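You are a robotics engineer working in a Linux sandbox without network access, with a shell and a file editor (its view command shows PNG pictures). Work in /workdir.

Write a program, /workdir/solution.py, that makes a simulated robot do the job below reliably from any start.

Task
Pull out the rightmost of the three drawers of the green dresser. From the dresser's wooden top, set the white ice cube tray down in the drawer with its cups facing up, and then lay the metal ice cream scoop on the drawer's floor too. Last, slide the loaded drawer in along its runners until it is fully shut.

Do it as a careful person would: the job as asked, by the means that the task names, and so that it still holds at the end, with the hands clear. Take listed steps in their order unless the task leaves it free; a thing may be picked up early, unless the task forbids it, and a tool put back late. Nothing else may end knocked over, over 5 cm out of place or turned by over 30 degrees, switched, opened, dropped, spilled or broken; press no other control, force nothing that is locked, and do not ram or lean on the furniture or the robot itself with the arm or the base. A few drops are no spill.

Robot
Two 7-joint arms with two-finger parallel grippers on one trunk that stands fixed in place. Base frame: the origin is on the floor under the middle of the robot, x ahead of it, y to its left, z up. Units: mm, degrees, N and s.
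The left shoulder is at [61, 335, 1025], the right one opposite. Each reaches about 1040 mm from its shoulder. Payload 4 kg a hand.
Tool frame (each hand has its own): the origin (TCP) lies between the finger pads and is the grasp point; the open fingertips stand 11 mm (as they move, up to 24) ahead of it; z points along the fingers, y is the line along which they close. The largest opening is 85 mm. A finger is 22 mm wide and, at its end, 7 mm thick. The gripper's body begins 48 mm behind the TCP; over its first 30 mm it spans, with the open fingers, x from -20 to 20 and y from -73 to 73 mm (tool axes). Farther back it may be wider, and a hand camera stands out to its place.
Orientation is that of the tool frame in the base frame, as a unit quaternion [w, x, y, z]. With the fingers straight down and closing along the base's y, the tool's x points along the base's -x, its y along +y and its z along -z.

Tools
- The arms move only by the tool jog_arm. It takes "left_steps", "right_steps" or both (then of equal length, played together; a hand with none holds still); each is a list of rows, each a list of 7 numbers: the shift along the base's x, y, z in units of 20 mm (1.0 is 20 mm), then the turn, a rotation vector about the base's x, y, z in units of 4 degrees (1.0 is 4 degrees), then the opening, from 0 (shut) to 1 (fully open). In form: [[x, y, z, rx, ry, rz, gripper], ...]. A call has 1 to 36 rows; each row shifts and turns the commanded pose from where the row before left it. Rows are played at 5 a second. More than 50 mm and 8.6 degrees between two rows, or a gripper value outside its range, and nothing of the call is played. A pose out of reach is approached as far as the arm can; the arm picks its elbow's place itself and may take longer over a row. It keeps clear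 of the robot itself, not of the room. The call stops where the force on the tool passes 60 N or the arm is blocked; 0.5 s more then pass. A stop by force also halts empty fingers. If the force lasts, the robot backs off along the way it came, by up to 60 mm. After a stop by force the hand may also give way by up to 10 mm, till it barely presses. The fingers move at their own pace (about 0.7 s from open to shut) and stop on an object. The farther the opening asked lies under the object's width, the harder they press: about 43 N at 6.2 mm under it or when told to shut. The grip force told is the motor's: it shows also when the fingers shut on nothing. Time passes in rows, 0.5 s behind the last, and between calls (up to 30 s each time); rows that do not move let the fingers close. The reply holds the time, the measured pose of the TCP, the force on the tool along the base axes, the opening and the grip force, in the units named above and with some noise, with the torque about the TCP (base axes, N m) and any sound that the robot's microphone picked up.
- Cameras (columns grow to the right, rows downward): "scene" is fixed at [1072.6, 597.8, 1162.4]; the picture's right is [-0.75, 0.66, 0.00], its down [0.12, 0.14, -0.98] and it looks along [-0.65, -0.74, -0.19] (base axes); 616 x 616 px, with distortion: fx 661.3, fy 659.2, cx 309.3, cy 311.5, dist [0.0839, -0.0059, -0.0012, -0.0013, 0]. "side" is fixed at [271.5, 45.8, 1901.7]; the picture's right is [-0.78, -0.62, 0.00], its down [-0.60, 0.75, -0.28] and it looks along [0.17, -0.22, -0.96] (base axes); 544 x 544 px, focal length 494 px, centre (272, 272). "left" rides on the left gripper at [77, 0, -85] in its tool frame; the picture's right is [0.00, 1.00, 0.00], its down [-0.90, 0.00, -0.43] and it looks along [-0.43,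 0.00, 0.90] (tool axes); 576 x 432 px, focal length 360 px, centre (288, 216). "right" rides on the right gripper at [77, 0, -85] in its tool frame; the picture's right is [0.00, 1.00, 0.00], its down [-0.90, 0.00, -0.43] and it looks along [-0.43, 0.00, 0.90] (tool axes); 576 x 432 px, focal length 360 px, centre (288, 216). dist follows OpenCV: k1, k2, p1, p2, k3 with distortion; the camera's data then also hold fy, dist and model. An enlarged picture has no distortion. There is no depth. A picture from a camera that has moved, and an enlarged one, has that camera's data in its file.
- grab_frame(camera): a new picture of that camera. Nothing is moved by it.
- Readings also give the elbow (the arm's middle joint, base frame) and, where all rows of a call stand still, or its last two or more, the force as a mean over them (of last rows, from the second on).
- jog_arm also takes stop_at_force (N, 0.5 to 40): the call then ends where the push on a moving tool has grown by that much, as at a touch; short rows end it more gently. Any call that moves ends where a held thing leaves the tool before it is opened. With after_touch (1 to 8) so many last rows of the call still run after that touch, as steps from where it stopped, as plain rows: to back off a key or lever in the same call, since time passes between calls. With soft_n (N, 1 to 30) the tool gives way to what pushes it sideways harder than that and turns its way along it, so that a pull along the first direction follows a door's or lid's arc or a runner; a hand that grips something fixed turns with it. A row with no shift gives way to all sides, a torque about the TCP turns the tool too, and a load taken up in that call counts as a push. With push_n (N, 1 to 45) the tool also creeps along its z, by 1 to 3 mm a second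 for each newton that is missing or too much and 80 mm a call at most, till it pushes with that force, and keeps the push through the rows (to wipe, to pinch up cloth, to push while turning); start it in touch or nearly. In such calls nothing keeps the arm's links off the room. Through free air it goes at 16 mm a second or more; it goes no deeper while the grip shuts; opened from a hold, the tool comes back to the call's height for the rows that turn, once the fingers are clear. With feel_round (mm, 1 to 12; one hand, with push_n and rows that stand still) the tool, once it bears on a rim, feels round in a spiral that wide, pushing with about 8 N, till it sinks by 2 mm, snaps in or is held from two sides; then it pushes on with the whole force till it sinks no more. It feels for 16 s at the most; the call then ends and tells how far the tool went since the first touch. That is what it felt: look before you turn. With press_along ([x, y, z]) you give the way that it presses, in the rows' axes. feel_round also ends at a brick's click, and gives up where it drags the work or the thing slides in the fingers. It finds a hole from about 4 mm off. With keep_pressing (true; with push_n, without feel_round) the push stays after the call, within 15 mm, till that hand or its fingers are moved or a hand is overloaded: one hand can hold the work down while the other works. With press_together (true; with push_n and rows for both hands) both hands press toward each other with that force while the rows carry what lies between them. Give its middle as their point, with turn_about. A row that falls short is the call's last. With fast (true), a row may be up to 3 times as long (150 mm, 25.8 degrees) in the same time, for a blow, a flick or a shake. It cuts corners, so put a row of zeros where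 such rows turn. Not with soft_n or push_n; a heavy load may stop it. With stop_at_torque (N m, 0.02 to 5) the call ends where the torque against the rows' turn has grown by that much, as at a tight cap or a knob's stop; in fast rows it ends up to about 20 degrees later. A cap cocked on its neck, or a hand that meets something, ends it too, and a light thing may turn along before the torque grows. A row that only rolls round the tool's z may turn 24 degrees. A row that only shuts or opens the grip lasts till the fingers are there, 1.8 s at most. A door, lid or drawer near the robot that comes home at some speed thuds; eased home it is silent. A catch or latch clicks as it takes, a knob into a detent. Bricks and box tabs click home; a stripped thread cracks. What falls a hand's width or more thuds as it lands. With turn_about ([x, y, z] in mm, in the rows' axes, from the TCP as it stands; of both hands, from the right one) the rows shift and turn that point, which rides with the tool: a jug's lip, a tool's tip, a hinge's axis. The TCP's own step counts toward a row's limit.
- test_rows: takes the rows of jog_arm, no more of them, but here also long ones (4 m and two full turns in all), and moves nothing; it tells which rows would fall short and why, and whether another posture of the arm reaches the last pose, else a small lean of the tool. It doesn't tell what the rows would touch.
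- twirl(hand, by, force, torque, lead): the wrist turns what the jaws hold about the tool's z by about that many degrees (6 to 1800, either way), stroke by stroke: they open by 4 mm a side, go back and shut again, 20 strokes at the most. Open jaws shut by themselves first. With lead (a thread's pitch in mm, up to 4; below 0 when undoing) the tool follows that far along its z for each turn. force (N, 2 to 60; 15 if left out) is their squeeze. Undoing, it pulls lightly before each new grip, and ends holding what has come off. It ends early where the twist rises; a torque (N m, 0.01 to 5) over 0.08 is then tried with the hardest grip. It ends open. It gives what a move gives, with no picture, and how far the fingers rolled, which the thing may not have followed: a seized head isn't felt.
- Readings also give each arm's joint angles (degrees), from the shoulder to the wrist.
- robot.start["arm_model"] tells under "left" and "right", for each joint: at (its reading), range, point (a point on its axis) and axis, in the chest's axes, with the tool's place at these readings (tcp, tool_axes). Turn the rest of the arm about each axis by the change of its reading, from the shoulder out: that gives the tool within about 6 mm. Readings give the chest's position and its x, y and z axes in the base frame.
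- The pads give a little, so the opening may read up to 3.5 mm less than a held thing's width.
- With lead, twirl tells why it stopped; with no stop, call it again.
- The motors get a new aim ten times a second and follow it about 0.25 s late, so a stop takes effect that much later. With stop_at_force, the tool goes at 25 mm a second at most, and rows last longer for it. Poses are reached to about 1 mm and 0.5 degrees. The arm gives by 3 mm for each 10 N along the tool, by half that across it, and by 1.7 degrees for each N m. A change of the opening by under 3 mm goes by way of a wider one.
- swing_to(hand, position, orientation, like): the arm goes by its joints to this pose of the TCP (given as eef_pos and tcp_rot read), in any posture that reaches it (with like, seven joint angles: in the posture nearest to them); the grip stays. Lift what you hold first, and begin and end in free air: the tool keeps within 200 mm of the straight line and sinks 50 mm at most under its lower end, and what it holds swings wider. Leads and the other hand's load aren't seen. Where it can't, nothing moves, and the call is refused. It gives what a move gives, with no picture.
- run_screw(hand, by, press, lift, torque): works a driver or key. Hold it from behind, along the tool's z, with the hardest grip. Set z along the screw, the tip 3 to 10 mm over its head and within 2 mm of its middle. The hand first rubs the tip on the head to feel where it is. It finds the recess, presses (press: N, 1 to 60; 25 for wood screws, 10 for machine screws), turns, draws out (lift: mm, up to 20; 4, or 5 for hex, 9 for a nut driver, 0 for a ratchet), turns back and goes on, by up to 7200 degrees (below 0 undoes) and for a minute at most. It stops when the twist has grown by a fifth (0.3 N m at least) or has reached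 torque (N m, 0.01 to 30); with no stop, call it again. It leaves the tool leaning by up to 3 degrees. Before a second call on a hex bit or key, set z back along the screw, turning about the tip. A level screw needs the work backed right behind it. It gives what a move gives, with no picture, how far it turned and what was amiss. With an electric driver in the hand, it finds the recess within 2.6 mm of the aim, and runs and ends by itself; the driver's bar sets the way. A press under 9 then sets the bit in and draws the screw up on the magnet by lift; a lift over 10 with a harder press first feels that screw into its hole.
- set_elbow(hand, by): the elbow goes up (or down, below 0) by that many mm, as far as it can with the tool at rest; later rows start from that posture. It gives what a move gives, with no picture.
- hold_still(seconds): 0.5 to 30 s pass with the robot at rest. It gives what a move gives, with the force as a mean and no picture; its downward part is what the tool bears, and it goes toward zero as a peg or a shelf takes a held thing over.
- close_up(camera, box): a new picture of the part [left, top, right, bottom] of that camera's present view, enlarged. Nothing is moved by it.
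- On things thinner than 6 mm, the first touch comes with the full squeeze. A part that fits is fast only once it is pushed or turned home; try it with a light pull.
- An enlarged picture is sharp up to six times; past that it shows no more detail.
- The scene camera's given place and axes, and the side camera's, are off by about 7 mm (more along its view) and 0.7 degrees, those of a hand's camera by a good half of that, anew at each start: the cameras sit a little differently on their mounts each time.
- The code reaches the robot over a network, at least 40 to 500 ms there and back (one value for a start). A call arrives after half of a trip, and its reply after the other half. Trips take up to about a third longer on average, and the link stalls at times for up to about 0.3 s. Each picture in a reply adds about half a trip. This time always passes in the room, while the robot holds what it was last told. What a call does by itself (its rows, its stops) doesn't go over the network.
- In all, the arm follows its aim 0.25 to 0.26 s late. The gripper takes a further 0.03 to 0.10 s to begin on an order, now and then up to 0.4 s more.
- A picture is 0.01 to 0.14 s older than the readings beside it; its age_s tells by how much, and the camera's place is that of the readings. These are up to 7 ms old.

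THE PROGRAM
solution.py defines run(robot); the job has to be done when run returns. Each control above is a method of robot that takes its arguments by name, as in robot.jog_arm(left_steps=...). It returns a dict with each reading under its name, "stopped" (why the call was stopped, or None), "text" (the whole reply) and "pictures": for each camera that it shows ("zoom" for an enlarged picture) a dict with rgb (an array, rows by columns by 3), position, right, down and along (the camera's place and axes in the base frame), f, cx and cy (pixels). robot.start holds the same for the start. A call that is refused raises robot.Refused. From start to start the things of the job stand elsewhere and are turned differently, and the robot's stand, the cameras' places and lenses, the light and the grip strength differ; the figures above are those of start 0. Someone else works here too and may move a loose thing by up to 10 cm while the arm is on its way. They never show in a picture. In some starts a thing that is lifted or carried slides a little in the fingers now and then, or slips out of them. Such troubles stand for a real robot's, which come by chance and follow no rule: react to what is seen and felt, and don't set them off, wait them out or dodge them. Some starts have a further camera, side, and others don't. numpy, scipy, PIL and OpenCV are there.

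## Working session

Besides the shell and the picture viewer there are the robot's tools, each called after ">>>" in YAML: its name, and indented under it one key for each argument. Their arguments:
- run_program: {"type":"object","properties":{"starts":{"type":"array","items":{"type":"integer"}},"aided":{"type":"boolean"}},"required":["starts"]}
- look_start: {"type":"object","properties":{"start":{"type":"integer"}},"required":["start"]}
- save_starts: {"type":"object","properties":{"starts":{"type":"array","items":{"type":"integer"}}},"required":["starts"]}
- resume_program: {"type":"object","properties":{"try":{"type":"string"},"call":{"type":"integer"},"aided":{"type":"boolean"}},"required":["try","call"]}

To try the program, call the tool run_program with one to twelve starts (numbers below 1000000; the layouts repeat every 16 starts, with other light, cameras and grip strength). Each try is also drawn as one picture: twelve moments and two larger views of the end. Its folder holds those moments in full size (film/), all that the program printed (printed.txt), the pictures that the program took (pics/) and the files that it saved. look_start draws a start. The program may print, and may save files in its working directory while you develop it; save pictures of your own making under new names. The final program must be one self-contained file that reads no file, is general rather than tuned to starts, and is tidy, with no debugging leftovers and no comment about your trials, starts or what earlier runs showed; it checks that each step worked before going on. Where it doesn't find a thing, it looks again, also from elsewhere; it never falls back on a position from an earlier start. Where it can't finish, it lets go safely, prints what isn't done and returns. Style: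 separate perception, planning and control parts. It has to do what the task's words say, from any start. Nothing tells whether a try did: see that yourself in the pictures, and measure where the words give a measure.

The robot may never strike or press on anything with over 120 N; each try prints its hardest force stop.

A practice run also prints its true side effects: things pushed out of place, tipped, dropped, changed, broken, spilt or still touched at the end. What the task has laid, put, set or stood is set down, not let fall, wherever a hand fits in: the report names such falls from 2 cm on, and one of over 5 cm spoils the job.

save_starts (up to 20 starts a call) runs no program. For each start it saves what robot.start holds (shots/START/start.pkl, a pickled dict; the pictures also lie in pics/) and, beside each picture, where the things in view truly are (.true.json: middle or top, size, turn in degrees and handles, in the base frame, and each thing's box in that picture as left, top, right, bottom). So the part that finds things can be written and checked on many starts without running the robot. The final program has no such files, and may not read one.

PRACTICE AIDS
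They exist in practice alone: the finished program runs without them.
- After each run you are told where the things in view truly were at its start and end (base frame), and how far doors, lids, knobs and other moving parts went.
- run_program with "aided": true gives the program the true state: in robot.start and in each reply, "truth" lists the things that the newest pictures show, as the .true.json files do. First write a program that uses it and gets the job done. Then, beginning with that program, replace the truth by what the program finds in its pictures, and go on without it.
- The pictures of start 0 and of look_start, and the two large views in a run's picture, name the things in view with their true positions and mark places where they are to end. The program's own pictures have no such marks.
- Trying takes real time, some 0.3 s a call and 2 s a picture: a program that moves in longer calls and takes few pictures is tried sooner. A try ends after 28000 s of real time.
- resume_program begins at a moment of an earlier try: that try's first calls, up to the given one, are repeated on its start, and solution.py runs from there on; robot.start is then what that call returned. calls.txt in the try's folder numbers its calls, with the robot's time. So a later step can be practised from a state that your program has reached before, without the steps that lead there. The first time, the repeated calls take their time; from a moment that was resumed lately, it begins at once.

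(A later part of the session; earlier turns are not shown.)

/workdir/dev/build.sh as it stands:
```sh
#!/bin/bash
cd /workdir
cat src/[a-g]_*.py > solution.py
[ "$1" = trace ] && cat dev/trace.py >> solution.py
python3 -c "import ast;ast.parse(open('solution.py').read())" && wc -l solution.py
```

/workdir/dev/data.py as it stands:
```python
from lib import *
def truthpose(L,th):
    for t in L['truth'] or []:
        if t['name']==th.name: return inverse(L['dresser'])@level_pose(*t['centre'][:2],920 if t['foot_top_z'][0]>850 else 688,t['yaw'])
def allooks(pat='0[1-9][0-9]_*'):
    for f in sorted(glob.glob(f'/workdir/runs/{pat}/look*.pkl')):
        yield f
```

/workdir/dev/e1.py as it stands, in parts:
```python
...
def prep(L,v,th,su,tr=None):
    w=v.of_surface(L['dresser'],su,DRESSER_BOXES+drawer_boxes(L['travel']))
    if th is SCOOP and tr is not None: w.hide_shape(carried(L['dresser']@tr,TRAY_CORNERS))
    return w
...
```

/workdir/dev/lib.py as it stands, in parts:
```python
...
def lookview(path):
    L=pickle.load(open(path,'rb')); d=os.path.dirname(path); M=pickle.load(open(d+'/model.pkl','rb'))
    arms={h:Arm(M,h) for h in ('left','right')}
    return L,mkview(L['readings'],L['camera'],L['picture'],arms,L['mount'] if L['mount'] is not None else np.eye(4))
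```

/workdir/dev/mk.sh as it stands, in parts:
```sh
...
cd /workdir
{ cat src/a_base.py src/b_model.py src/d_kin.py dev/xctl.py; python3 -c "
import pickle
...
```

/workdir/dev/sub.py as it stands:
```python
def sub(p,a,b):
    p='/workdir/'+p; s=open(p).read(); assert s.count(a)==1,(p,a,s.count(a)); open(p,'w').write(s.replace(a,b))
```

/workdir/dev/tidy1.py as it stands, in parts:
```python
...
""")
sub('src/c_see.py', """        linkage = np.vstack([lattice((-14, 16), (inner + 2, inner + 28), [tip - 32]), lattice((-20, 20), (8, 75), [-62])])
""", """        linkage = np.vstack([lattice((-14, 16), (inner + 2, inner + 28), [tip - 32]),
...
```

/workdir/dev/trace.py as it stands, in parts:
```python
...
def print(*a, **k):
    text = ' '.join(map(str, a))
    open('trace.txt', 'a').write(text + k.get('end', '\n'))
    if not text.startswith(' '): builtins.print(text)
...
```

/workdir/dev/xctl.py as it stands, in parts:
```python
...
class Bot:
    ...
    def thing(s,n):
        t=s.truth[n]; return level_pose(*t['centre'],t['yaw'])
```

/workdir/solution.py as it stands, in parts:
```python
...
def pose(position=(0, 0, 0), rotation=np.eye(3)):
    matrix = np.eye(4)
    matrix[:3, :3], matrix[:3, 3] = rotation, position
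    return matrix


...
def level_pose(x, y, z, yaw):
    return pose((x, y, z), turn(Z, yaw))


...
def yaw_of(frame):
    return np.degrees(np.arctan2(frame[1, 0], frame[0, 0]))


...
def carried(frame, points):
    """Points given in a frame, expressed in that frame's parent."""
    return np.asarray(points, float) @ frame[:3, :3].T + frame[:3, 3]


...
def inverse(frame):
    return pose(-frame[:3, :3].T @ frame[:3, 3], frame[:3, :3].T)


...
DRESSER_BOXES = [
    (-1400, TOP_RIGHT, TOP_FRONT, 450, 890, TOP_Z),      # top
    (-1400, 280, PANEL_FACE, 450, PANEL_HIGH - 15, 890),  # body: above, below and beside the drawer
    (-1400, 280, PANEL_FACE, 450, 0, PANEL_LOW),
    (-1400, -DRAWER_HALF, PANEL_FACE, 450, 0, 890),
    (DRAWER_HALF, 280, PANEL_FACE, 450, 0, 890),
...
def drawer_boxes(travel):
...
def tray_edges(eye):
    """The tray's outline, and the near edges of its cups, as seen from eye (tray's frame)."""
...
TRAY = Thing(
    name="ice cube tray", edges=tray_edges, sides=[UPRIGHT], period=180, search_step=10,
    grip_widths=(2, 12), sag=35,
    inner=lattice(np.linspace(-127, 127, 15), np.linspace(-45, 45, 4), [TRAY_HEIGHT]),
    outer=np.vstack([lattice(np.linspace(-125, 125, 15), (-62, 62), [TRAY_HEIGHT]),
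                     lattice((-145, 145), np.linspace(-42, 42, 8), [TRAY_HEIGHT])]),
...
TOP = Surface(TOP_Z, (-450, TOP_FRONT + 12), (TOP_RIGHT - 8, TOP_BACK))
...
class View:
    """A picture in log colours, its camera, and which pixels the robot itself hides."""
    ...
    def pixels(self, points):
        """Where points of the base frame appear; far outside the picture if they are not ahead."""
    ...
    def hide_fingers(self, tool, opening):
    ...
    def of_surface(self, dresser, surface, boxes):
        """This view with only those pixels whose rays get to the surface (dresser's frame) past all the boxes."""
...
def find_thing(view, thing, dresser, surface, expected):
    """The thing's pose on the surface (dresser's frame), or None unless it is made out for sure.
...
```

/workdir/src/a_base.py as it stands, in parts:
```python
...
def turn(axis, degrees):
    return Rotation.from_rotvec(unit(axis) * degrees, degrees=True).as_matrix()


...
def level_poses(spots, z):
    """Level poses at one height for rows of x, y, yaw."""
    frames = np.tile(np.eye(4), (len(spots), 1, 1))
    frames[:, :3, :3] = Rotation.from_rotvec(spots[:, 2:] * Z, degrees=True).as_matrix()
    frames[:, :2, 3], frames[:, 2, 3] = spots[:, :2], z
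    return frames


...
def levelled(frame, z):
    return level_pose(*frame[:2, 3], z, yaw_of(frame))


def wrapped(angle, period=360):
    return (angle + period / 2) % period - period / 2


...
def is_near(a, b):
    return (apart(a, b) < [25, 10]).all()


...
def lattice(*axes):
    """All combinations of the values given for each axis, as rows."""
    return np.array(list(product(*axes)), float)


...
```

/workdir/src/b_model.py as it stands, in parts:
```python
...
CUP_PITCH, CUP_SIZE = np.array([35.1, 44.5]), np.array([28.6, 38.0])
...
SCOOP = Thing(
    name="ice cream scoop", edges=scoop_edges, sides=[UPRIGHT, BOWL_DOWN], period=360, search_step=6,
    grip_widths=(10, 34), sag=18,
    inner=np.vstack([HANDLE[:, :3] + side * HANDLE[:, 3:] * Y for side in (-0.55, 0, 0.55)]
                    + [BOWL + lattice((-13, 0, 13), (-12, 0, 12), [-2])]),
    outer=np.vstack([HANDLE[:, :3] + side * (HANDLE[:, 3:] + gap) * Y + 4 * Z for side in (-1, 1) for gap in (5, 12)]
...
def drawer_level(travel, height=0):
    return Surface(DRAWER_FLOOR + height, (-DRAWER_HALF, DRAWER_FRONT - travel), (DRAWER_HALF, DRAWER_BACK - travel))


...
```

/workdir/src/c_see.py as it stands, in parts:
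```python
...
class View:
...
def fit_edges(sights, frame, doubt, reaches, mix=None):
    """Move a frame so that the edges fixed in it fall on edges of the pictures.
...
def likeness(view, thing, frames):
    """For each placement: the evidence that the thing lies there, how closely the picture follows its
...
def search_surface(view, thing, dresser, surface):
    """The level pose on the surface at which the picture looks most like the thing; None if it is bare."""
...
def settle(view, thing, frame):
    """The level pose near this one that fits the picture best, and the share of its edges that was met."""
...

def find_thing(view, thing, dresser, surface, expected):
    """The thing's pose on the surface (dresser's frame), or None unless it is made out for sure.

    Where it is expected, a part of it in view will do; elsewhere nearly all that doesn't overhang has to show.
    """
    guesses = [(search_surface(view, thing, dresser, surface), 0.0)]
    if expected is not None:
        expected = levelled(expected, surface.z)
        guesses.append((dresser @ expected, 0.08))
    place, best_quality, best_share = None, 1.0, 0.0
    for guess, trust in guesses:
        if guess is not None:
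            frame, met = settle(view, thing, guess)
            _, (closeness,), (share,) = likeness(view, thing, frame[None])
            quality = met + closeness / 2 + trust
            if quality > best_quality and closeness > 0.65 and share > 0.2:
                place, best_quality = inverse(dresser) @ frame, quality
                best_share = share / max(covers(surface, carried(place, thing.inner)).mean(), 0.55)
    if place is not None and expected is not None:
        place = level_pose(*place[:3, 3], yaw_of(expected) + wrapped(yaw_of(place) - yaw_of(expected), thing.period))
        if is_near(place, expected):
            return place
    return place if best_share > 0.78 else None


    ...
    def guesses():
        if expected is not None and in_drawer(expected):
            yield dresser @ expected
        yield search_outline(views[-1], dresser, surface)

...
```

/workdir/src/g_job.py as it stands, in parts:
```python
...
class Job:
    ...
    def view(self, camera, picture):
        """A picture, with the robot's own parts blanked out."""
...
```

```bash
cd /workdir/dev && cat > u1.py <<'EOF'
import sys, json, pickle, glob; sys.path.insert(0, '/workdir')
import solution as S, numpy as np, cv2
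from solution import *
from PIL import Image
np.set_printoptions(precision=1, suppress=True, linewidth=200)
L = pickle.load(open('../runs/026_start204/look055.pkl', 'rb'))
dresser, mount = L['dresser'], L['mount']
st = pickle.load(open('../shots/204/start.pkl', 'rb'))
w,x,y,z = st['right_tcp_rot']; tool0 = pose(st['right_eef_pos'], Rotation.from_quat([x,y,z,w]).as_matrix())
lens = inverse(tool0) @ View(st['pictures']['right']).camera
def load(n):
    p = json.load(open(f'../runs/025_start204/pics/{n:03d}_right.json')); p['rgb'] = np.array(Image.open(f'../runs/025_start204/pics/{n:03d}_right.png'))
    return p
if __name__ == '__main__':
  tiles = []
  exp = level_pose(21, 81, 920, 180)
  for n, width in ((78,85),(81,30),(105,85),(108,30),(130,85),(132,30),(154,85),(156,30),(178,85),(180,30),(201,85),(203,30)):
    p = load(n); v = View(p, mount); tool = View(p).camera @ inverse(lens); v.hide_fingers(tool, width)
    v = v.of_surface(dresser, TOP, DRESSER_BOXES + drawer_boxes(268))
    place = find_thing(v, TRAY, dresser, TOP, exp)
    print(n, 'tool', (inverse(dresser) @ tool)[:3,3], 'place', None if place is None else np.r_[place[:3,3], yaw_of(place)])
    if place is not None: exp = place
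    im = cv2.resize(p['rgb'][..., :3].copy(), None, fx=1, fy=1)
    f = dresser @ exp
    pts, _ = tray_edges(carried(inverse(f), v.camera[:3,3]))
    for q in v.pixels(carried(f, pts)): cv2.circle(im, tuple(int(round(a)) for a in q), 2, (255,0,255), -1)
    tiles.append(im)
  Image.fromarray(np.vstack([np.hstack(tiles[i:i+2]) for i in (0,2)])).save('o.png')
EOF
python3 u1.py
```

```text
78 tool [ -46.7   80.5 1062.7] place [-46.4  81.6 920.  178.9]
81 tool [-43.7  81.9 986.3] place [-27.   84.4 920.  179. ]
105 tool [ -44.4   81.6 1063.5] place [-46.4  82.  920.  179.2]
108 tool [-45.   81.3 986.5] place [-38.6  84.3 920.  177.8]
130 tool [ -43.2   81.5 1063.3] place [-45.4  81.  920.  179.5]
132 tool [-43.9  81.4 986.4] place [ -38.4   85.8  920.  -179.2]
154 tool [ -44.8   80.6 1063.7] place [-45.   81.2 920.  179.5]
156 tool [-43.3  80.6 986.4] place [ -38.4   78.5  920.  -179.4]
178 tool [ -35.4   77.1 1063.3] place [ -38.7   79.3  920.  -179.3]
180 tool [-37.8  79.1 987.6] place [ -39.6   85.9  920.  -178.8]
201 tool [ -27.9   68.9 1063.1] place [ -30.3   69.1  920.  -175.9]
203 tool [-28.9  69.3 986.9] place [ -30.8   69.   920.  -175.9]
```

View /workdir/dev/o.png

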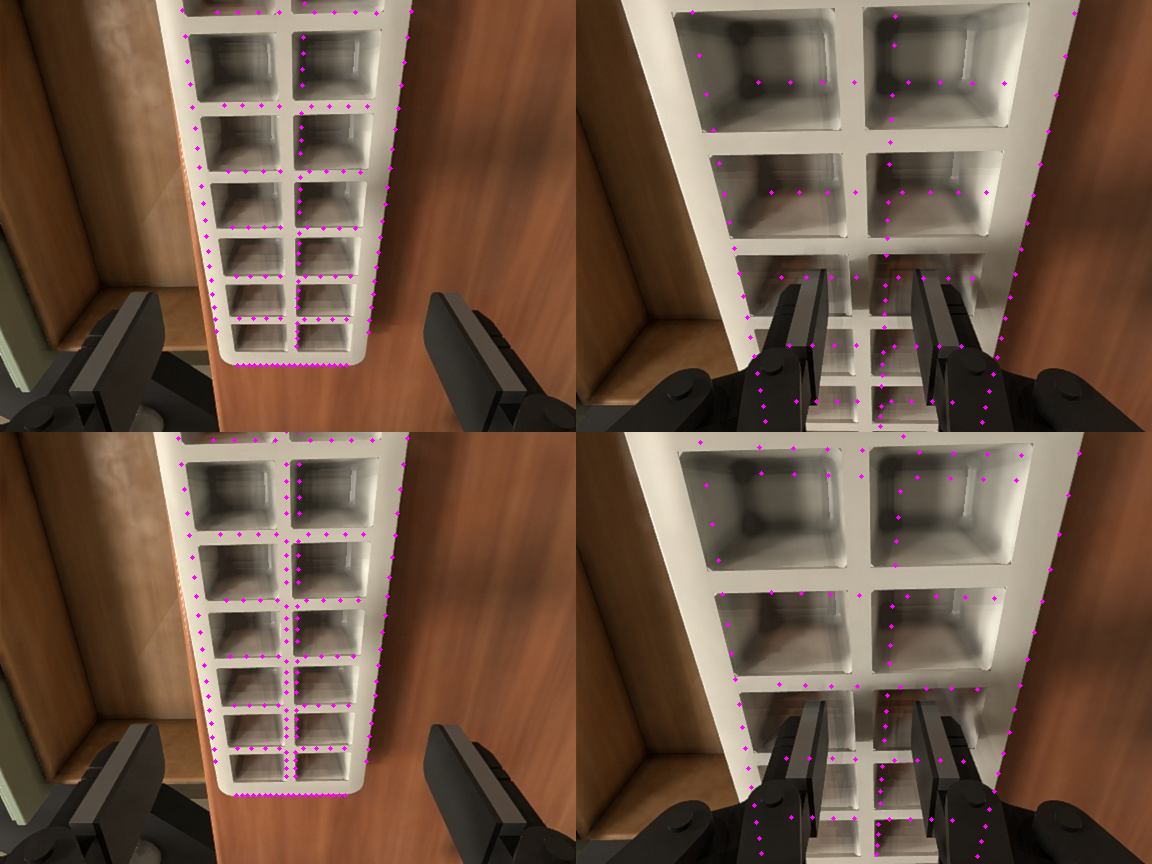

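```bash
cd /workdir/dev && cat > u2.py <<'EOF'
from u1 import *
tiles = []
exp = level_pose(1.6, 328.9, 920, 174.7)
for n, width in ((45,85),(48,20),(65,85)):
    p = load(n); v = View(p, mount); tool = View(p).camera @ inverse(lens); v.hide_fingers(tool, width)
    v = v.of_surface(dresser, TOP, DRESSER_BOXES + drawer_boxes(268))
    for nm, g in (('search', search_surface(v, TRAY, dresser, TOP)), ('exp', dresser @ exp)):
        f, met = settle(v, TRAY, g); _, (c,), (sh,) = likeness(v, TRAY, f[None]); q = inverse(dresser) @ f
        print('   ', nm, np.r_[q[:3,3], yaw_of(q)], 'met %.2f close %.2f share %.2f' % (met, c, sh))
    place = find_thing(v, TRAY, dresser, TOP, exp)
    print(n, 'tool', (inverse(dresser) @ tool)[:3,3], 'place', None if place is None else np.r_[place[:3,3], yaw_of(place)])
    if place is not None: exp = place
    im = p['rgb'][..., :3].copy(); im[v.hidden > 0] //= 2
    f = dresser @ exp
    pts, _ = tray_edges(carried(inverse(f), v.camera[:3,3]))
    for q in v.pixels(carried(f, pts)): cv2.circle(im, tuple(int(round(a)) for a in q), 2, (255,0,255), -1)
    tiles.append(im)
    if n == 48: exp = level_pose(20, 80, 920, 180)
tiles.append(np.array(Image.open('../runs/025_start204/pics/072_left.png'))[..., :3])
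Image.fromarray(np.vstack([np.hstack(tiles[i:i+2]) for i in (0,2)])).save('o.png')
EOF
python3 u2.py
```

```text
    search [  2.8 331.8 920.  175.1] met 0.94 close 0.97 share 0.67
    exp [  2.8 331.8 920.  175.1] met 0.94 close 0.97 share 0.67
45 tool [  12.1  204.9 1052.8] place [  2.8 331.8 920.  175.1]
    search [-60.8 352.7 920.  147.8] met 0.34 close 0.84 share 0.30
    exp [ -0.5 337.3 920.  175.1] met 0.73 close 0.69 share 0.37
48 tool [ 17.9 289.5 988.3] place [ -0.5 337.3 920.  175.1]
    search [-47.2 100.2 920.  170.4] met 0.44 close 0.94 share 0.87
    exp [ 18.9  85.1 920.  175.8] met 0.48 close 0.36 share 0.98
65 tool [  40.    21.8 1040.9] place None
```

View /workdir/dev/o.png

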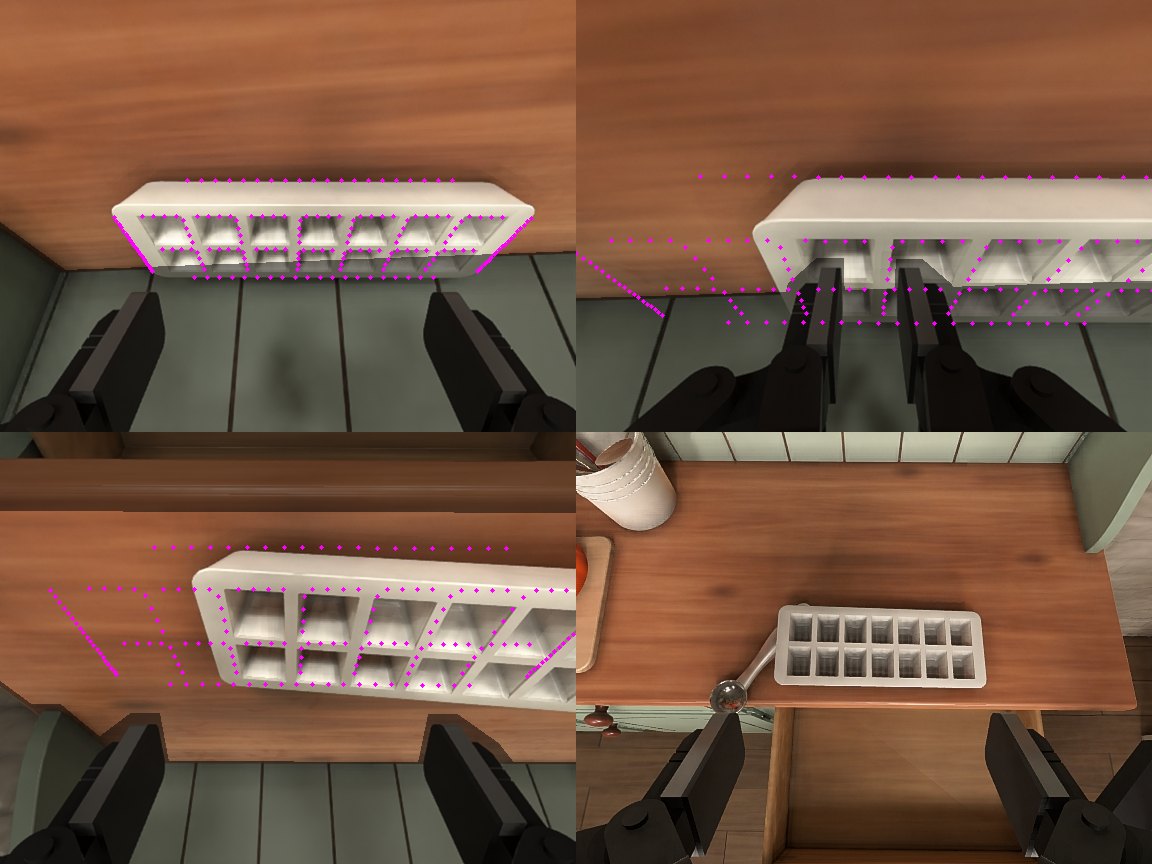

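```bash
cd /workdir/dev && for f in s7.py s8.py s9.py s10.py; do echo "== $f"; head -30 $f | cut -c1-190; done; ls ../runs/*/look*.pkl | wc -l; ls -d ../runs/*/ | sed 's/_start.*//' | uniq -c | tr '\n' ' '
```

```text
== s7.py
from e1 import *
G=scoop_edges.__globals__; NEW=(HANDLE.copy(),BOWL.copy(),BOWL_RADIUS)
def one(f):
    L,v=lookview(f); D=L['dresser']; t=truthpose(L,SCOOP)
    if t is None or t[2,3]<900 or L['readings'][L['camera']+'_gripper_width']<30: return []
    tt=[x for x in L['truth'] if 'scoop' in x['name']][0]
    w=prep(L,v,SCOOP,TOP,truthpose(L,TRAY))
    if likeness(w,SCOOP,(D@t)[None])[2][0]<.4: return []
    out=[]
    for new in (1,):
        HANDLE[:],BOWL[:],G['BOWL_RADIUS']=NEW
        if not new: HANDLE[:,2]=13; BOWL[2]=25; G['BOWL_RADIUS']=23.8
        g,met=settle(w,SCOOP,D@t@level_pose(4,-3,0,2)); cl=likeness(w,SCOOP,g[None])[1][0]; d=inverse(t)@inverse(D)@g
        out.append((met+cl/2,*carried(d,[(-25,0,0)])[0,:2]-(-25,0),yaw_of(d),w.camera[2,3]-920,tt['tilt']))
    if out[0][0]<1.12: print(f[14:-4],np.round(out,2).tolist(),round(met,2),round(cl,2))
    return [out*2]
if __name__=='__main__':
    with mp.Pool(2) as p: R=np.array(sum(p.map(one,list(allooks('01[2-9]_*')),4),[]))
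    np.set_printoptions(precision=2)
    for name,m in (('near',R[:,0,4]<260),('far',R[:,0,4]>=260)):
        for k in (0,1): print(name,m.sum(),k,'q',np.percentile(R[m,k,0],[0,3,10,50]),'err95',np.percentile(np.abs(R[m,k,1:4]),95,axis=0),'max',np.abs(R[m,k,1:4]).max(0))
    print(sorted(set(R[:,0,5])))
== s8.py
from e1 import *
def one(f):
    L,v=lookview(f); D=L['dresser']; out=[]; R=np.random.default_rng(len(f)+int(f[-7:-4]))
    if L['readings'][L['camera']+'_gripper_width']<15: return []
    for th in (TRAY,SCOOP):
        t=truthpose(L,th)
        if t is None or (th is SCOOP and t[2,3]<900): continue
        tt=[x for x in L['truth'] if x['name']==th.name][0]
        if th is TRAY and tt['tilt']>3: continue
        su=TOP if t[2,3]>900 else drawer_level(L['travel'])
        w=prep(L,v,th,su,truthpose(L,TRAY)); tsh=likeness(w,th,(D@t)[None])[2][0]
        if tsh<.3 or w.camera[2,3]-su.z>330: continue
        def rec(g):
            if g is None: return None
            g,met=settle(w,th,g); ev,cl,sh=likeness(w,th,g[None]); d=inverse(t)@inverse(D)@g
            return (met,cl[0],sh[0],*d[:2,3],wrapped(yaw_of(d),th.period))
        moved=[]
        for k in range(3):
            a=R.normal(0,8) + 180*R.integers(2) if k else R.uniform(0,360); m=turn(Z,a)@X*R.uniform(15,100); yaw=R.normal(0,2)
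            moved.append(((m[0],m[1],yaw),rec(D@t@level_pose(m[0],m[1],0,yaw))))
        out.append(dict(f=f[14:-4],th=th.name[-5:],tsh=tsh,z=w.camera[2,3]-su.z,free=rec(search_surface(w,th,D,su)),exp=rec(D@t@level_pose(*R.normal(0,2.5,2),0,R.normal(0,1))),moved=moved))
    return out
if __name__=='__main__':
    with mp.Pool(2) as p: R=sum(p.map(one,list(allooks('01[2-7]_*'))+list(allooks('022_*')),4),[])
    pickle.dump(R,open('/tmp/s8.pkl','wb')); print(len(R))
== s9.py
import pickle,numpy as np
np.set_printoptions(precision=2,suppress=True,linewidth=200)
R=pickle.load(open('/tmp/s8.pkl','rb'))
right=lambda c:abs(c[3])<9 and abs(c[4])<6 and abs(c[5])<6
for th in (' tray','scoop'):
    A=[r for r in R if r['th']==th]; E=np.array([r['exp'] for r in A]); print(th,len(A),'exp wrong',sum(not right(c) for c in E),'met',np.percentile(E[:,0],[0,1,5,50]),'close',np.percentile(
    W=np.array([c for r in A for m,c in r['moved'] if not right(c)]); q=W[:,0]+W[:,1]/2
    print('  wrong',len(W),'accepted',(q>.92).sum()); print(W[q>.92][np.argsort(-W[q>.92,1])[:8]])
def decide(r,e,m,veto,cmin):
    C=[(e[0]+e[1]/2+.08,e,.3)]
    f=r['free']
    if f is not None:
        near=np.hypot(f[3]-m[0],f[4]-m[1])<25 and abs(f[5]-m[2])<10
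        if veto or f[2]>.78: C.append((f[0]+f[1]/2,f,.3 if near and veto else .78))
    C=[c for c in C if c[1][1]>cmin]
    if not C: return None
    q,c,ls=max(C,key=lambda c:c[0])
    if q>1 and c[2]>ls and np.hypot(c[3]-m[0],c[4]-m[1])<25 and abs(c[5]-m[2])<10: return c
for th in (' tray','scoop'):
  A=[r for r in R if r['th']==th]
  for veto,cmin in ((0,0),(1,0),(0,.6),(1,.6),(1,.7),(0,.8),(1,.8)):
    still=[decide(r,r['exp'],(0,0,0),veto,cmin) for r in A]; mv=[decide(r,c,m,veto,cmin) for r in A for m,c in r['moved']]
    print(th,veto,cmin,'still: lost',sum(c is None for c in still),'wrong',sum(c is not None and not right(c) for c in still),'| moved wrong',sum(c is not None and not right(c) for c in mv),
== s10.py
from e1 import *
def one(f):
    L,v=lookview(f); D=L['dresser']; out=[]
    if v.camera[2,3]<1200 or L['travel']<100: return []
    tr=truthpose(L,TRAY)
    if tr is None: tr=L['places'].get(TRAY.name)
    for th in (TRAY,SCOOP):
        t=truthpose(L,th); w=prep(L,v,th,TOP,tr)
        if t is not None and t[2,3]<900: t=None
        p=find_thing(w,th,D,TOP,None); tsh=0 if t is None else likeness(w,th,(D@t)[None])[2][0]
        e=None if p is None or t is None else inverse(t)@p
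        bad=p is not None and (e is None or np.abs(e[:2,3]).max()>10 or abs(wrapped(yaw_of(e),th.period))>6)
        if bad or (p is None and tsh>.8): print('BAD' if bad else 'miss',f[14:-4],th.name,round(tsh,2),None if p is None else (p[:3,3],round(yaw_of(p))),None if t is None else t[:3,3],flush=
        out.append((p is not None,bad))
    return out
if __name__=='__main__':
    with mp.Pool(2) as p: R=np.array(sum(p.map(one,list(allooks('023_*'))+list(allooks('022_*')),4),[]))
    print(len(R),R.sum(0))
1861
      1 ../runs/002       1 ../runs/003       1 ../runs/004       1 ../runs/005       1 ../runs/006       1 ../runs/007       1 ../runs/010       1 ../runs/011       6 ../runs/012      10 ../runs/013       1 ../runs/014       1 ../runs/015       1 ../runs/016       8 ../runs/017       1 ../runs/018       4 ../runs/019       1 ../runs/020       6 ../runs/021       6 ../runs/022      12 ../runs/023       8 ../runs/024      12 ../runs/025       1 ../runs/026 
```

```bash
cd /workdir/dev && cat e1.py | cut -c1-220 && cat > u3.py <<'EOF'
from e1 import *
import glob, os
# moves of loose things between two consecutive pictures taken before any grip
for d in sorted(glob.glob('../runs/0[12]*_start*')):
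    last = {}
    for f in sorted(glob.glob(d + '/look*.pkl')):
        L = pickle.load(open(f, 'rb'))
        if L['dresser'] is None or not L['truth']: continue
        n = int(f[-7:-4]); w = L['readings'][L['camera'] + '_gripper_width']
        for th in (TRAY, SCOOP):
            t = truthpose(L, th)
            if t is None: continue
            if th.name in last and n - last[th.name][0] <= 9 and t[2,3] > 900 and last[th.name][1][2,3] > 900:
                e = inverse(last[th.name][1]) @ t
                if np.abs(e[:2,3]).max() > 10: print(d[8:], last[th.name][0], n, th.name[-5:], 'w%.0f' % w, 'own frame', e[:2,3].round(), 'yaw %.0f' % yaw_of(e), 'dresser frame', (t - last[th.name][1])[:2,3].round())
            last[th.name] = n, t
EOF
python3 u3.py
```

```text
from data import *
import multiprocessing as mp
def prep(L,v,th,su,tr=None):
    w=v.of_surface(L['dresser'],su,DRESSER_BOXES+drawer_boxes(L['travel']))
    if th is SCOOP and tr is not None: w.hide_shape(carried(L['dresser']@tr,TRAY_CORNERS))
    return w
def one(f):
    L,v=lookview(f); D=L['dresser']; rows=[]
    if L['readings'][L['camera']+'_eef_pos'][2]<900: return rows
    T={th.name:truthpose(L,th) for th in (TRAY,SCOOP)}
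    for th in (TRAY,SCOOP):
        for su in (TOP,drawer_level(L['travel'])):
            w=prep(L,v,th,su,T[TRAY.name]); t=T[th.name]
            if t is not None and abs(t[2,3]-su.z)>20: t=None
            def rec(kind,g):
                g,met=settle(w,th,g); ev,cl,sh=likeness(w,th,g[None]); riv=likeness(w,th,g@level_poses(np.array([(30,0,0),(-30,0,0),(0,0,th.period/2)]),0))[1].max()
                e=None
                if t is not None: d=inverse(t)@inverse(D)@g; e=np.r_[d[:2,3],wrapped(yaw_of(d),th.period)]
                rows.append(dict(f=f[14:-4],th=th.name[-5:],z=su.z,kind=kind,met=met,cl=cl[0],sh=sh[0],ev=ev[0],riv=riv,err=e,tsh=0 if t is None else likeness(w,th,(D@t)[None])[2][0]))
            t0=time.time(); g=search_surface(w,th,D,su)
            if g is not None: rec('free',g); rows[-1]['t']=time.time()-t0
            if t is not None: rec('exp',D@t@level_pose(4,-3,0,2))
    return rows
if __name__=='__main__':
    with mp.Pool(2) as p: R=sum(p.map(one,list(allooks(*sys.argv[1:])),4),[])
    pickle.dump(R,open('/tmp/e1.pkl','wb')); print(len(R))
011_start0 25 27  tray w30 own frame [-25. -88.] yaw 2 dresser frame [-87.  28.]
012_start2 23 25  tray w20 own frame [-58.  -7.] yaw -0 dresser frame [58.  6.]
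012_start4 27 29  tray w20 own frame [-38.  87.] yaw 3 dresser frame [-40.  86.]
013_start13 64 66 scoop w46 own frame [ 1. 83.] yaw -28 dresser frame [80. 22.]
013_start14 101 103 scoop w42 own frame [-78. -38.] yaw 4 dresser frame [-49.  71.]
013_start4 100 109 scoop w85 own frame [-3. 16.] yaw 5 dresser frame [13. -9.]
013_start7 25 27  tray w30 own frame [ 30. -57.] yaw -2 dresser frame [-45.  45.]
013_start9 70 72 scoop w46 own frame [25. 44.] yaw -14 dresser frame [42. 29.]
017_start15 58 60  tray w20 own frame [-12.  71.] yaw -0 dresser frame [ 25. -68.]
017_start17 67 69 scoop w46 own frame [ 8. 55.] yaw -25 dresser frame [41. 38.]
019_start37 34 36  tray w30 own frame [33. 91.] yaw 0 dresser frame [96. 10.]
021_start32 39 41  tray w30 own frame [-69. -41.] yaw 0 dresser frame [-39.  70.]
021_start37 34 36  tray w30 own frame [43. 87.] yaw -2 dresser frame [97. -1.]
021_start41 35 37  tray w20 own frame [-74.  46.] yaw 1 dresser frame [-85.  20.]
022_start23 52 54 scoop w44 own frame [-38. -42.] yaw 7 dresser frame [-9. 56.]
022_start34 69 71  tray w30 own frame [-91.  -2.] yaw -0 dresser frame [91.  2.]
023_start100 33 35  tray w20 own frame [-59.  65.] yaw -0 dresser frame [-60.  64.]
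023_start107 97 99 scoop w44 own frame [ 3. 73.] yaw -27 dresser frame [-49.  54.]
023_start110 143 145 scoop w45 own frame [-63.  -2.] yaw 0 dresser frame [-12.  62.]
023_start111 34 36  tray w20 own frame [ 89. -11.] yaw 0 dresser frame [-90.  -6.]
024_start102 62 64  tray w30 own frame [24. 57.] yaw 0 dresser frame [35. 51.]
024_start105 122 124 scoop w44 own frame [-83.  16.] yaw 1 dresser frame [-83.  18.]
026_start204 33 35  tray w20 own frame [87.  1.] yaw 0 dresser frame [-87.   7.]
```

```bash
cd /workdir/dev && cat data.py | cut -c1-200 && cat > u4.py <<'EOF'
from e1 import *
def one(f):
    L,v=lookview(f); D=L['dresser']; R=np.random.default_rng(len(f)+int(f[-7:-4]))
    w_=L['readings'][L['camera']+'_gripper_width']
    t=truthpose(L,TRAY)
    if w_<15 or t is None: return []
    tt=[x for x in L['truth'] if x['name']==TRAY.name][0]
    if tt['tilt']>3: return []
    su=TOP if t[2,3]>900 else drawer_level(L['travel'])
    w=prep(L,v,TRAY,su); tsh=likeness(w,TRAY,(D@t)[None])[2][0]
    if tsh<.2 or w.camera[2,3]-su.z>330: return []
    g,met=settle(w,TRAY,D@t@level_pose(*R.normal(0,2,2),0,R.normal(0,.7)))
    ks=np.arange(-6,7)
    ev,cl,sh=likeness(w,TRAY,g@level_poses(lattice(ks*CUP_PITCH[0],[0],[0]),0))
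    return [dict(f=f[14:-4],z=w.camera[2,3]-su.z,w=w_,top=su is TOP,met=met,ev=ev,cl=cl,sh=sh,err=(inverse(t)@inverse(D)@g)[:2,3])]
if __name__=='__main__':
    with mp.Pool(2) as p: R=sum(p.map(one,list(allooks('01[2-9]_*'))+list(allooks('02[0-6]_*')),4),[])
    pickle.dump(R,open('/tmp/u4.pkl','wb')); print(len(R))
EOF
time python3 u4.py && cat > u5.py <<'EOF'
import pickle,numpy as np
np.set_printoptions(precision=2,suppress=True,linewidth=200)
R=pickle.load(open('/tmp/u4.pkl','rb'))
for name,A in (('close',[r for r in R if r['w']<50]),('hover',[r for r in R if r['w']>=50])):
    cl=np.array([r['cl'] for r in A]); sh=np.array([r['sh'] for r in A]); ev=np.array([r['ev'] for r in A])
    print(name,len(A),'own closeness',np.percentile(cl[:,6],[0,2,10,50]))
    rival=np.where(sh>.2,cl,-1); rival[:,6]=-1
    d=rival.max(1)-cl[:,6]; print('  best rival - own',np.sort(d)[::-1][:8])
    for k in (1,2,3):
        g=np.r_[cl[:,6]-cl[:,6+k],cl[:,6]-cl[:,6-k]]; acc=(np.r_[cl[:,6+k],cl[:,6-k]]>.65)&(np.r_[sh[:,6+k],sh[:,6-k]]>.2)
        print('  k',k,'accepted by closeness',acc.mean().round(2),'still accepted with margin .02/.04/.08',[(acc&(g<m)).mean().round(2) for m in (.02,.04,.08)])
EOF
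python3 u5.py
```

```text
from lib import *
def truthpose(L,th):
    for t in L['truth'] or []:
        if t['name']==th.name: return inverse(L['dresser'])@level_pose(*t['centre'][:2],920 if t['foot_top_z'][0]>850 else 688,t['yaw'])
def allooks(pat='0[1-9][0-9]_*'):
    for f in sorted(glob.glob(f'/workdir/runs/{pat}/look*.pkl')):
        yield f
382
close 136 own closeness [0.82 0.84 0.88 0.94]
  best rival - own [0.05 0.03 0.02 0.02 0.02 0.02 0.01 0.01]
  k 1 accepted by closeness 0.9 still accepted with margin .02/.04/.08 [np.float64(0.48), np.float64(0.51), np.float64(0.59)]
  k 2 accepted by closeness 0.57 still accepted with margin .02/.04/.08 [np.float64(0.05), np.float64(0.06), np.float64(0.09)]
  k 3 accepted by closeness 0.42 still accepted with margin .02/.04/.08 [np.float64(0.01), np.float64(0.03), np.float64(0.04)]
hover 246 own closeness [0.83 0.84 0.89 0.96]
  best rival - own [ 0.   -0.   -0.   -0.   -0.02 -0.02 -0.02 -0.02]
  k 1 accepted by closeness 0.72 still accepted with margin .02/.04/.08 [np.float64(0.01), np.float64(0.02), np.float64(0.02)]
  k 2 accepted by closeness 0.4 still accepted with margin .02/.04/.08 [np.float64(0.0), np.float64(0.01), np.float64(0.01)]
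  k 3 accepted by closeness 0.3 still accepted with margin .02/.04/.08 [np.float64(0.0), np.float64(0.0), np.float64(0.0)]
real	5m47.982s
user	11m2.657s
sys	0m23.565s
```

```bash
cd /workdir/dev && cat > u6.py <<'EOF'
import pickle,numpy as np
np.set_printoptions(precision=2,suppress=True,linewidth=200)
R=pickle.load(open('/tmp/u4.pkl','rb'))
for name,A in (('close',[r for r in R if r['w']<50]),('hover',[r for r in R if r['w']>=50])):
    print(name,'met',np.percentile([r['met'] for r in A],[0,2,5,10,50]),'err',np.abs([r['err'] for r in A]).max(0), np.percentile(np.abs([r['err'] for r in A]),95,axis=0))
A=[r for r in R if r['w']<50]
for r in A:
    riv=np.where(r['sh']>.2,r['cl'],-1)[3:10]-r['cl'][6]
    if riv.max()>.018: print(r['f'],r['top'],riv,r['sh'][3:10],r['ev'][3:10])
cl=np.array([r['cl'] for r in A]); sh=np.array([r['sh'] for r in A]); ev=np.array([r['ev'] for r in A])
for m in (.03,.05,.06):
  for smin in (.2,.25,.3):
    out=[]
    for k in (0,1,-1,2,-2,3,-3):
        c=cl[:,3+k:10+k]; s=sh[:,3+k:10+k]; pick=(np.where(s>smin,c,0)+m*(np.arange(7)==3)).argmax(1)
        out.append(((pick==3)&(c[:,3]>.65)&(s[:,3]>.2)).mean())
    print(m,smin,np.array(out))
EOF
python3 u6.py; cat > u7.py <<'EOF'
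from u1 import *
for n, exp in ((78,(-46.4,81.6,178.9)),(81,(-46.4,81.6,178.9)),(108,(-46.4,82,179.2)),(132,(-45.4,81,179.5)),(156,(-45,81.2,179.5)),(180,(-38.7,79.3,-179.3)),(203,(-30.3,69.1,-175.9))):
    p = load(n); v = View(p, mount); tool = View(p).camera @ inverse(lens); v.hide_fingers(tool, 85 if n == 78 else 30)
    v = v.of_surface(dresser, TOP, DRESSER_BOXES + drawer_boxes(268))
    f0 = dresser @ level_pose(*exp[:2], 920, exp[2])
    f, met = settle(v, TRAY, f0); q = inverse(dresser) @ f
    sight = v, *tray_edges(carried(inverse(f0), v.camera[:3, 3])); sc = max(v.focal[0] / np.linalg.norm(carried(inverse(f0), v.camera[:3, 3])), 1)
    g, m2 = fit_edges([sight], f0, np.array([4,4,0,0,0,2]), np.array([3.5,3,3]) * sc); g = inverse(dresser) @ g
    h, m3 = fit_edges([sight], f0, np.array([4,4,6,5,3,2]), np.array([7,5,3.5,3,3]) * sc); h = inverse(dresser) @ h
    print(n, 'settle', np.r_[q[:2,3], yaw_of(q)], '%.2f' % met, 'plain', np.r_[g[:2,3], yaw_of(g)], '%.2f' % m2, 'free', np.r_[h[:3,3], yaw_of(h)], np.degrees(h[2,:2]), '%.2f' % m3)
EOF
python3 u7.py
```

```text
close met [0.73 0.79 0.82 0.84 0.94] err [3.63 3.27] [2.6  2.29]
hover met [0.78 0.82 0.84 0.86 0.96] err [3.9  3.49] [2.67 2.53]
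019_start37/look036 True [-1.89  0.02 -1.89 -1.89 -0.01 -1.89 -1.89] [0.18 0.22 0.2  0.2  0.22 0.2  0.12] [1.72 1.83 1.93 2.24 2.32 1.73 0.87]
019_start37/look054 True [-0.03 -0.13  0.03  0.   -0.   -0.35 -0.42] [0.4  0.4  0.43 0.43 0.45 0.38 0.27] [4.25 3.64 3.93 4.31 4.42 2.72 1.51]
022_start41/look172 False [-1.88  0.04  0.05  0.   -0.03 -0.17 -1.88] [0.2  0.23 0.23 0.23 0.22 0.22 0.15] [1.91 3.06 3.29 3.17 3.02 2.51 1.78]
0.03 0.2 [0.99 0.48 0.51 0.07 0.04 0.02 0.  ]
0.03 0.25 [0.96 0.49 0.52 0.08 0.05 0.02 0.01]
0.03 0.3 [0.96 0.48 0.5  0.1  0.05 0.01 0.01]
0.05 0.2 [0.99 0.51 0.54 0.09 0.04 0.02 0.03]
0.05 0.25 [0.96 0.53 0.56 0.1  0.05 0.02 0.04]
0.05 0.3 [0.96 0.51 0.54 0.1  0.05 0.01 0.04]
0.06 0.2 [0.99 0.51 0.6  0.1  0.04 0.02 0.04]
0.06 0.25 [0.96 0.53 0.62 0.11 0.05 0.02 0.04]
0.06 0.3 [0.96 0.51 0.6  0.1  0.05 0.01 0.04]
78 settle [-46.3  81.6 179.1] 0.71 plain [-46.3  81.6 179.1] 0.71 free [ -47.7   78.9  931.5 -179.4] [ 5.  -0.9] 1.00
81 settle [-38.4  83.3 177.5] 0.49 plain [-44.1  80.9 177.6] 0.34 free [-51.8  78.4 931.6 179. ] [1.1 1.8] 0.76
108 settle [-38.5  84.2 177.7] 0.49 plain [-47.2  80.1 179.5] 0.35 free [-51.   78.5 931.1 177.4] [-0.1  6. ] 0.54
132 settle [-37.8  85.1 179.3] 0.47 plain [-45.7  79.7 179.4] 0.33 free [ -53.    78.4  931.4 -179.2] [5.  0.2] 0.71
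156 settle [ -38.4   78.5 -179.4] 0.62 plain [-46.5  79.7 180. ] 0.52 free [ -52.9   78.3  930.8 -179.2] [4.9 0.2] 0.89
180 settle [ -39.5   85.9 -178.8] 0.58 plain [ -39.4   78.6 -179.4] 0.52 free [ -45.8   77.9  930.6 -179.2] [4.8 0.3] 0.85
203 settle [ -30.8   69.  -175.9] 0.86 plain [ -30.8   69.  -175.9] 0.86 free [ -30.5   68.9  919.8 -176. ] [-0.4  0.5] 0.84
```

```bash
cd /workdir/dev && cat > fix1.py <<'EOF'
from sub import sub
sub('src/c_see.py', '''def find_thing(view, thing, dresser, surface, expected):''', '''def recount_cups(view, frame):
    """The cups repeat, so a fit may be out by whole cups: the tray's pose at which its ends show best."""
    counts = np.arange(-3, 4)
    frames = frame @ level_poses(lattice(counts * CUP_PITCH[0], [0], [0]), 0)
    _, closeness, shares = likeness(view, TRAY, frames)
    return frames[np.argmax(closeness * (shares > 0.2) + 0.055 * (counts == 0))]


def settle_tray(view, frame):
    """Like settle, but the tray may also lie propped up by something, if that meets far more of its edges."""
    frame, met = settle(view, TRAY, frame)
    frame = recount_cups(view, frame)
    if met < 0.8:
        eye = carried(inverse(frame), view.camera[:3, 3])
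        reaches = np.array([7, 5, 3.5, 3, 3]) * max(view.focal[0] / np.linalg.norm(eye), 1)
        propped, propped_met = fit_edges([(view, *tray_edges(eye))], frame, np.array([4, 4, 6, 5, 3, 2]), reaches)
        if propped_met > max(met + 0.2, 0.88) and propped[2, 3] > frame[2, 3] + 4 and not is_level(propped):
            return propped, propped_met
    return frame, met


def find_thing(view, thing, dresser, surface, expected):''')
sub('src/c_see.py', '''    if expected is not None:
        expected = levelled(expected, surface.z)
        guesses.append((dresser @ expected, 0.08))
''', '''    if expected is not None:
        if thing is TRAY and not is_level(expected):
            guesses.append((dresser @ expected, 0.04))
        expected = levelled(expected, surface.z)
        guesses.append((dresser @ expected, 0.08))
''')
sub('src/c_see.py', '''            frame, met = settle(view, thing, guess)
            _, (closeness,), (share,) = likeness(view, thing, frame[None])
            quality''', '''            frame, met = settle_tray(view, guess) if thing is TRAY else settle(view, thing, guess)
            _, (closeness,), (share,) = likeness(view, thing, frame[None])
            quality''')
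sub('src/c_see.py', '''        place = level_pose(*place[:3, 3], yaw_of(expected) + wrapped(yaw_of(place) - yaw_of(expected), thing.period))
''', '''        periods = round(wrapped(yaw_of(expected) - yaw_of(place)) / thing.period)
        place = place @ level_pose(0, 0, 0, periods * thing.period)
''')
sub('src/a_base.py', '''def wrapped(angle''', '''def is_level(frame):
    return frame[2, 2] > np.cos(np.radians(2))


def wrapped(angle''')
EOF
python3 fix1.py && ./build.sh && cat lib.py | head -30 | cut -c1-200 && python3 u2.py && sed -i 's/np.r_\[place\[:3,3\], yaw_of(place)\])$/np.r_[place[:3,3], yaw_of(place), np.degrees(place[2,:2])])/' u1.py && python3 u1.py && cat > u8.py <<'EOF'
from u1 import *
stl = pickle.load(open('../runs/026_start204/look024.pkl','rb')); print(stl['camera'])
for n in (72,97,123,146,147,171,194):
    p = json.load(open(f'../runs/025_start204/pics/{n:03d}_left.json')); p['rgb'] = np.array(Image.open(f'../runs/025_start204/pics/{n:03d}_left.png'))
    v = View(p, stl['mount']); v.hide_fingers(View(p).camera @ inverse(lens), 85)
    v = v.of_surface(dresser, TOP, DRESSER_BOXES + drawer_boxes(268))
    place = find_thing(v, TRAY, dresser, TOP, level_pose(20,80,920,180))
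    print(n, None if place is None else np.r_[place[:3,3], yaw_of(place), np.degrees(place[2,:2])])
EOF
python3 u8.py
```

```text
1569 solution.py
import sys,os,time,pickle,json,glob; sys.path.insert(0,'/workdir/dev')
from geo import load,frame,loadpic
from mont import mont
exec(''.join(open(f'/workdir/src/{n}.py').read() for n in ('a_base','b_model','c_see','d_kin','e_plan')))
np.set_printoptions(precision=1,suppress=True,linewidth=200)
STARTS=sorted(map(int,os.listdir('/workdir/shots')))
def toolof(s,h):
    q=s[h+'_tcp_rot']; return pose(s[h+'_eef_pos'],Rotation.from_quat([*q[1:],q[0]]).as_matrix())
def mkview(s,c,pic,arms,mount=np.eye(4)):
    v=View(pic,mount)
    for h in ('left','right'):
        cs,r=arms[h].balls(np.array([s[h+'_joint angles']])); n=len(LINK_BALLS)-1 if h==c else None
        v.hide_balls(cs[0,:n],r[:n])
    if c in arms: v.hide_fingers(toolof(s,c),s[c+'_gripper_width'])
    return v
def shown(v):
    im=(np.exp(v.colours)-10).clip(0,255).astype('u1')[...,::-1].copy(); im[v.hidden>0,0]=255; return im
def dots(im,v,P,col=(0,255,255),s=1):
    for u in v.pixels(P): cv2.circle(im,(int((u[0]+.5)*s),int((u[1]+.5)*s)),1,col,-1)
def setup(i,cams=('left','right')):
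    s,T=load(i); h,a,u=frame(T); D=level_pose(h[0],h[1],0,-135); arms={h:Arm(s,h) for h in ('left','right')}
    M=pickle.load(open('/workdir/dev/mounts.pkl','rb'))[i]
    V={c:mkview(s,c,s['pictures'][c],arms,M[c] if M.get(c) is not None else np.eye(4)) for c in cams}
    return s,T,D,arms,V
def lookview(path):
    L=pickle.load(open(path,'rb')); d=os.path.dirname(path); M=pickle.load(open(d+'/model.pkl','rb'))
    arms={h:Arm(M,h) for h in ('left','right')}
    return L,mkview(L['readings'],L['camera'],L['picture'],arms,L['mount'] if L['mount'] is not None else np.eye(4))
    search [  2.8 331.8 920.  175.1] met 0.94 close 0.97 share 0.67
    exp [  2.8 331.8 920.  175.1] met 0.94 close 0.97 share 0.67
45 tool [  12.1  204.9 1052.8] place [  2.8 331.8 920.  175.1]
    search [-60.8 352.7 920.  147.8] met 0.34 close 0.84 share 0.30
    exp [ -0.5 337.3 920.  175.1] met 0.73 close 0.69 share 0.37
48 tool [ 17.9 289.5 988.3] place None
    search [-47.2 100.2 920.  170.4] met 0.44 close 0.94 share 0.87
    exp [ 18.9  85.1 920.  175.8] met 0.48 close 0.36 share 0.98
65 tool [  40.    21.8 1040.9] place None
78 tool [ -46.7   80.5 1062.7] place [ -47.8   78.7  931.8 -179.4    5.1   -1.2]
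81 tool [-43.7  81.9 986.3] place [ -48.4   78.4  931.9 -179.3    5.1   -1.2]
105 tool [ -44.4   81.6 1063.5] place [ -47.5   78.6  931.8 -179.2    5.1   -1.2]
108 tool [-45.   81.3 986.5] place [ -48.1   78.7  931.9 -179.3    5.1   -1.2]
130 tool [ -43.2   81.5 1063.3] place [ -47.    77.6  932.8 -179.2    5.7   -0.6]
132 tool [-43.9  81.4 986.4] place [ -46.2   78.7  930.7 -179.2    4.8    0.1]
154 tool [ -44.8   80.6 1063.7] place [ -45.7   78.3  930.6 -179.3    4.8    0.1]
156 tool [-43.3  80.6 986.4] place [ -46.5   78.2  930.7 -179.3    4.8    0.1]
178 tool [ -35.4   77.1 1063.3] place [ -45.2   78.5  930.6 -179.1    5.     0.2]
180 tool [-37.8  79.1 987.6] place [ -45.9   77.9  930.6 -179.1    5.     0.2]
201 tool [ -27.9   68.9 1063.1] place [ -30.3   69.1  920.  -175.9    0.     0. ]
203 tool [-28.9  69.3 986.9] place [ -30.8   69.   920.  -175.9    0.     0. ]
left
72 [ -50.9   78.1  930.7 -179.7    5.1   -1.1]
97 [ -51.    78.1  931.  -179.6    5.5   -0. ]
123 [ -49.6   77.9  930.3 -179.5    5.2   -0.2]
146 [ -49.5   77.6  930.7 -179.5    5.3   -0.1]
147 [ -49.5   77.6  930.7 -179.5    5.2   -0.1]
171 [ -48.7   77.3  930.3 -179.4    5.1   -0.2]
194 [ -33.5   68.2  920.  -176.1    0.     0. ]
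```

```bash
cd /workdir/dev && cat > u9.py <<'EOF'
from e1 import *
G=find_thing.__globals__; real=G['search_surface']
def one(f):
    L,v=lookview(f); D=L['dresser']; R=np.random.default_rng(len(f)+int(f[-7:-4]))
    w_=L['readings'][L['camera']+'_gripper_width']
    t=truthpose(L,TRAY)
    if w_<15 or t is None: return []
    tt=[x for x in L['truth'] if x['name']==TRAY.name][0]
    if tt['tilt']>3: return []
    su=TOP if t[2,3]>900 else drawer_level(L['travel'])
    w=prep(L,v,TRAY,su); tsh=likeness(w,TRAY,(D@t)[None])[2][0]
    if tsh<.24: return []
    g=real(w,TRAY,D,su); G['search_surface']=lambda *a:g
    def err(p):
        if p is None: return None
        e=inverse(t)@p; return np.r_[e[:3,3],wrapped(yaw_of(e),180),np.degrees(np.arccos(min(e[2,2],1)))]
    out=dict(f=f[14:-4],w=w_,z=w.camera[2,3]-su.z,tsh=tsh,still=err(find_thing(w,TRAY,D,su,t@level_pose(*R.normal(0,2,2),0,R.normal(0,.7)))),moved=[])
    if w_<50:
        for k in range(3):
            m=turn(Z,R.normal(0,7)+180*R.integers(2))@X*R.uniform(50,100); ex=t@level_pose(m[0],m[1],0,R.normal(0,1))
            p=find_thing(w,TRAY,D,su,ex); out['moved'].append(p is not None and is_near(p,ex))
    return [out]
if __name__=='__main__':
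    with mp.Pool(2) as p: R=sum(p.map(one,list(allooks('01[7-9]_*'))+list(allooks('02[0-6]_*')),4),[])
    pickle.dump(R,open('/tmp/u9.pkl','wb')); print(len(R))
    for r in R:
        e=r['still']
        if e is None or np.abs(e[:2]).max()>7 or abs(e[2])>1 or abs(e[3])>3: print(r['f'],'w%.0f z%.0f share %.2f'%(r['w'],r['z'],r['tsh']),e)
    M=sum([r['moved'] for r in R],[]); print('moved along the axis, old pose accepted',sum(M),'of',len(M), [r['f'] for r in R if any(r['moved'])])
EOF
timeout 3000 python3 u9.py > /tmp/u9.txt 2>&1; cat /tmp/u9.txt
```

```text
Still running in the background as job /tmp/bash_jobs.1000/3097a05b0a9e (pid 8521).
```

```bash
cat /tmp/u9.txt
```

```text
793
022_start23/look093 w85 z424 share 0.45 None
022_start23/look097 w44 z361 share 0.35 None
moved along the axis, old pose accepted 30 of 339 ['017_start10/look059', '017_start10/look080', '017_start16/look040', '017_start7/look036', '019_start32/look041', '021_start37/look054', '021_start41/look074', '022_start32/look040', '022_start34/look101', '022_start37/look037', '023_start100/look070', '023_start101/look033', '023_start101/look109', '023_start108/look033', '023_start110/look061', '023_start110/look079', '023_start110/look097', '024_start102/look037', '024_start105/look050', '024_start108/look050', '024_start96/look035', '024_start97/look052', '026_start204/look055', '026_start204/look072']
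```

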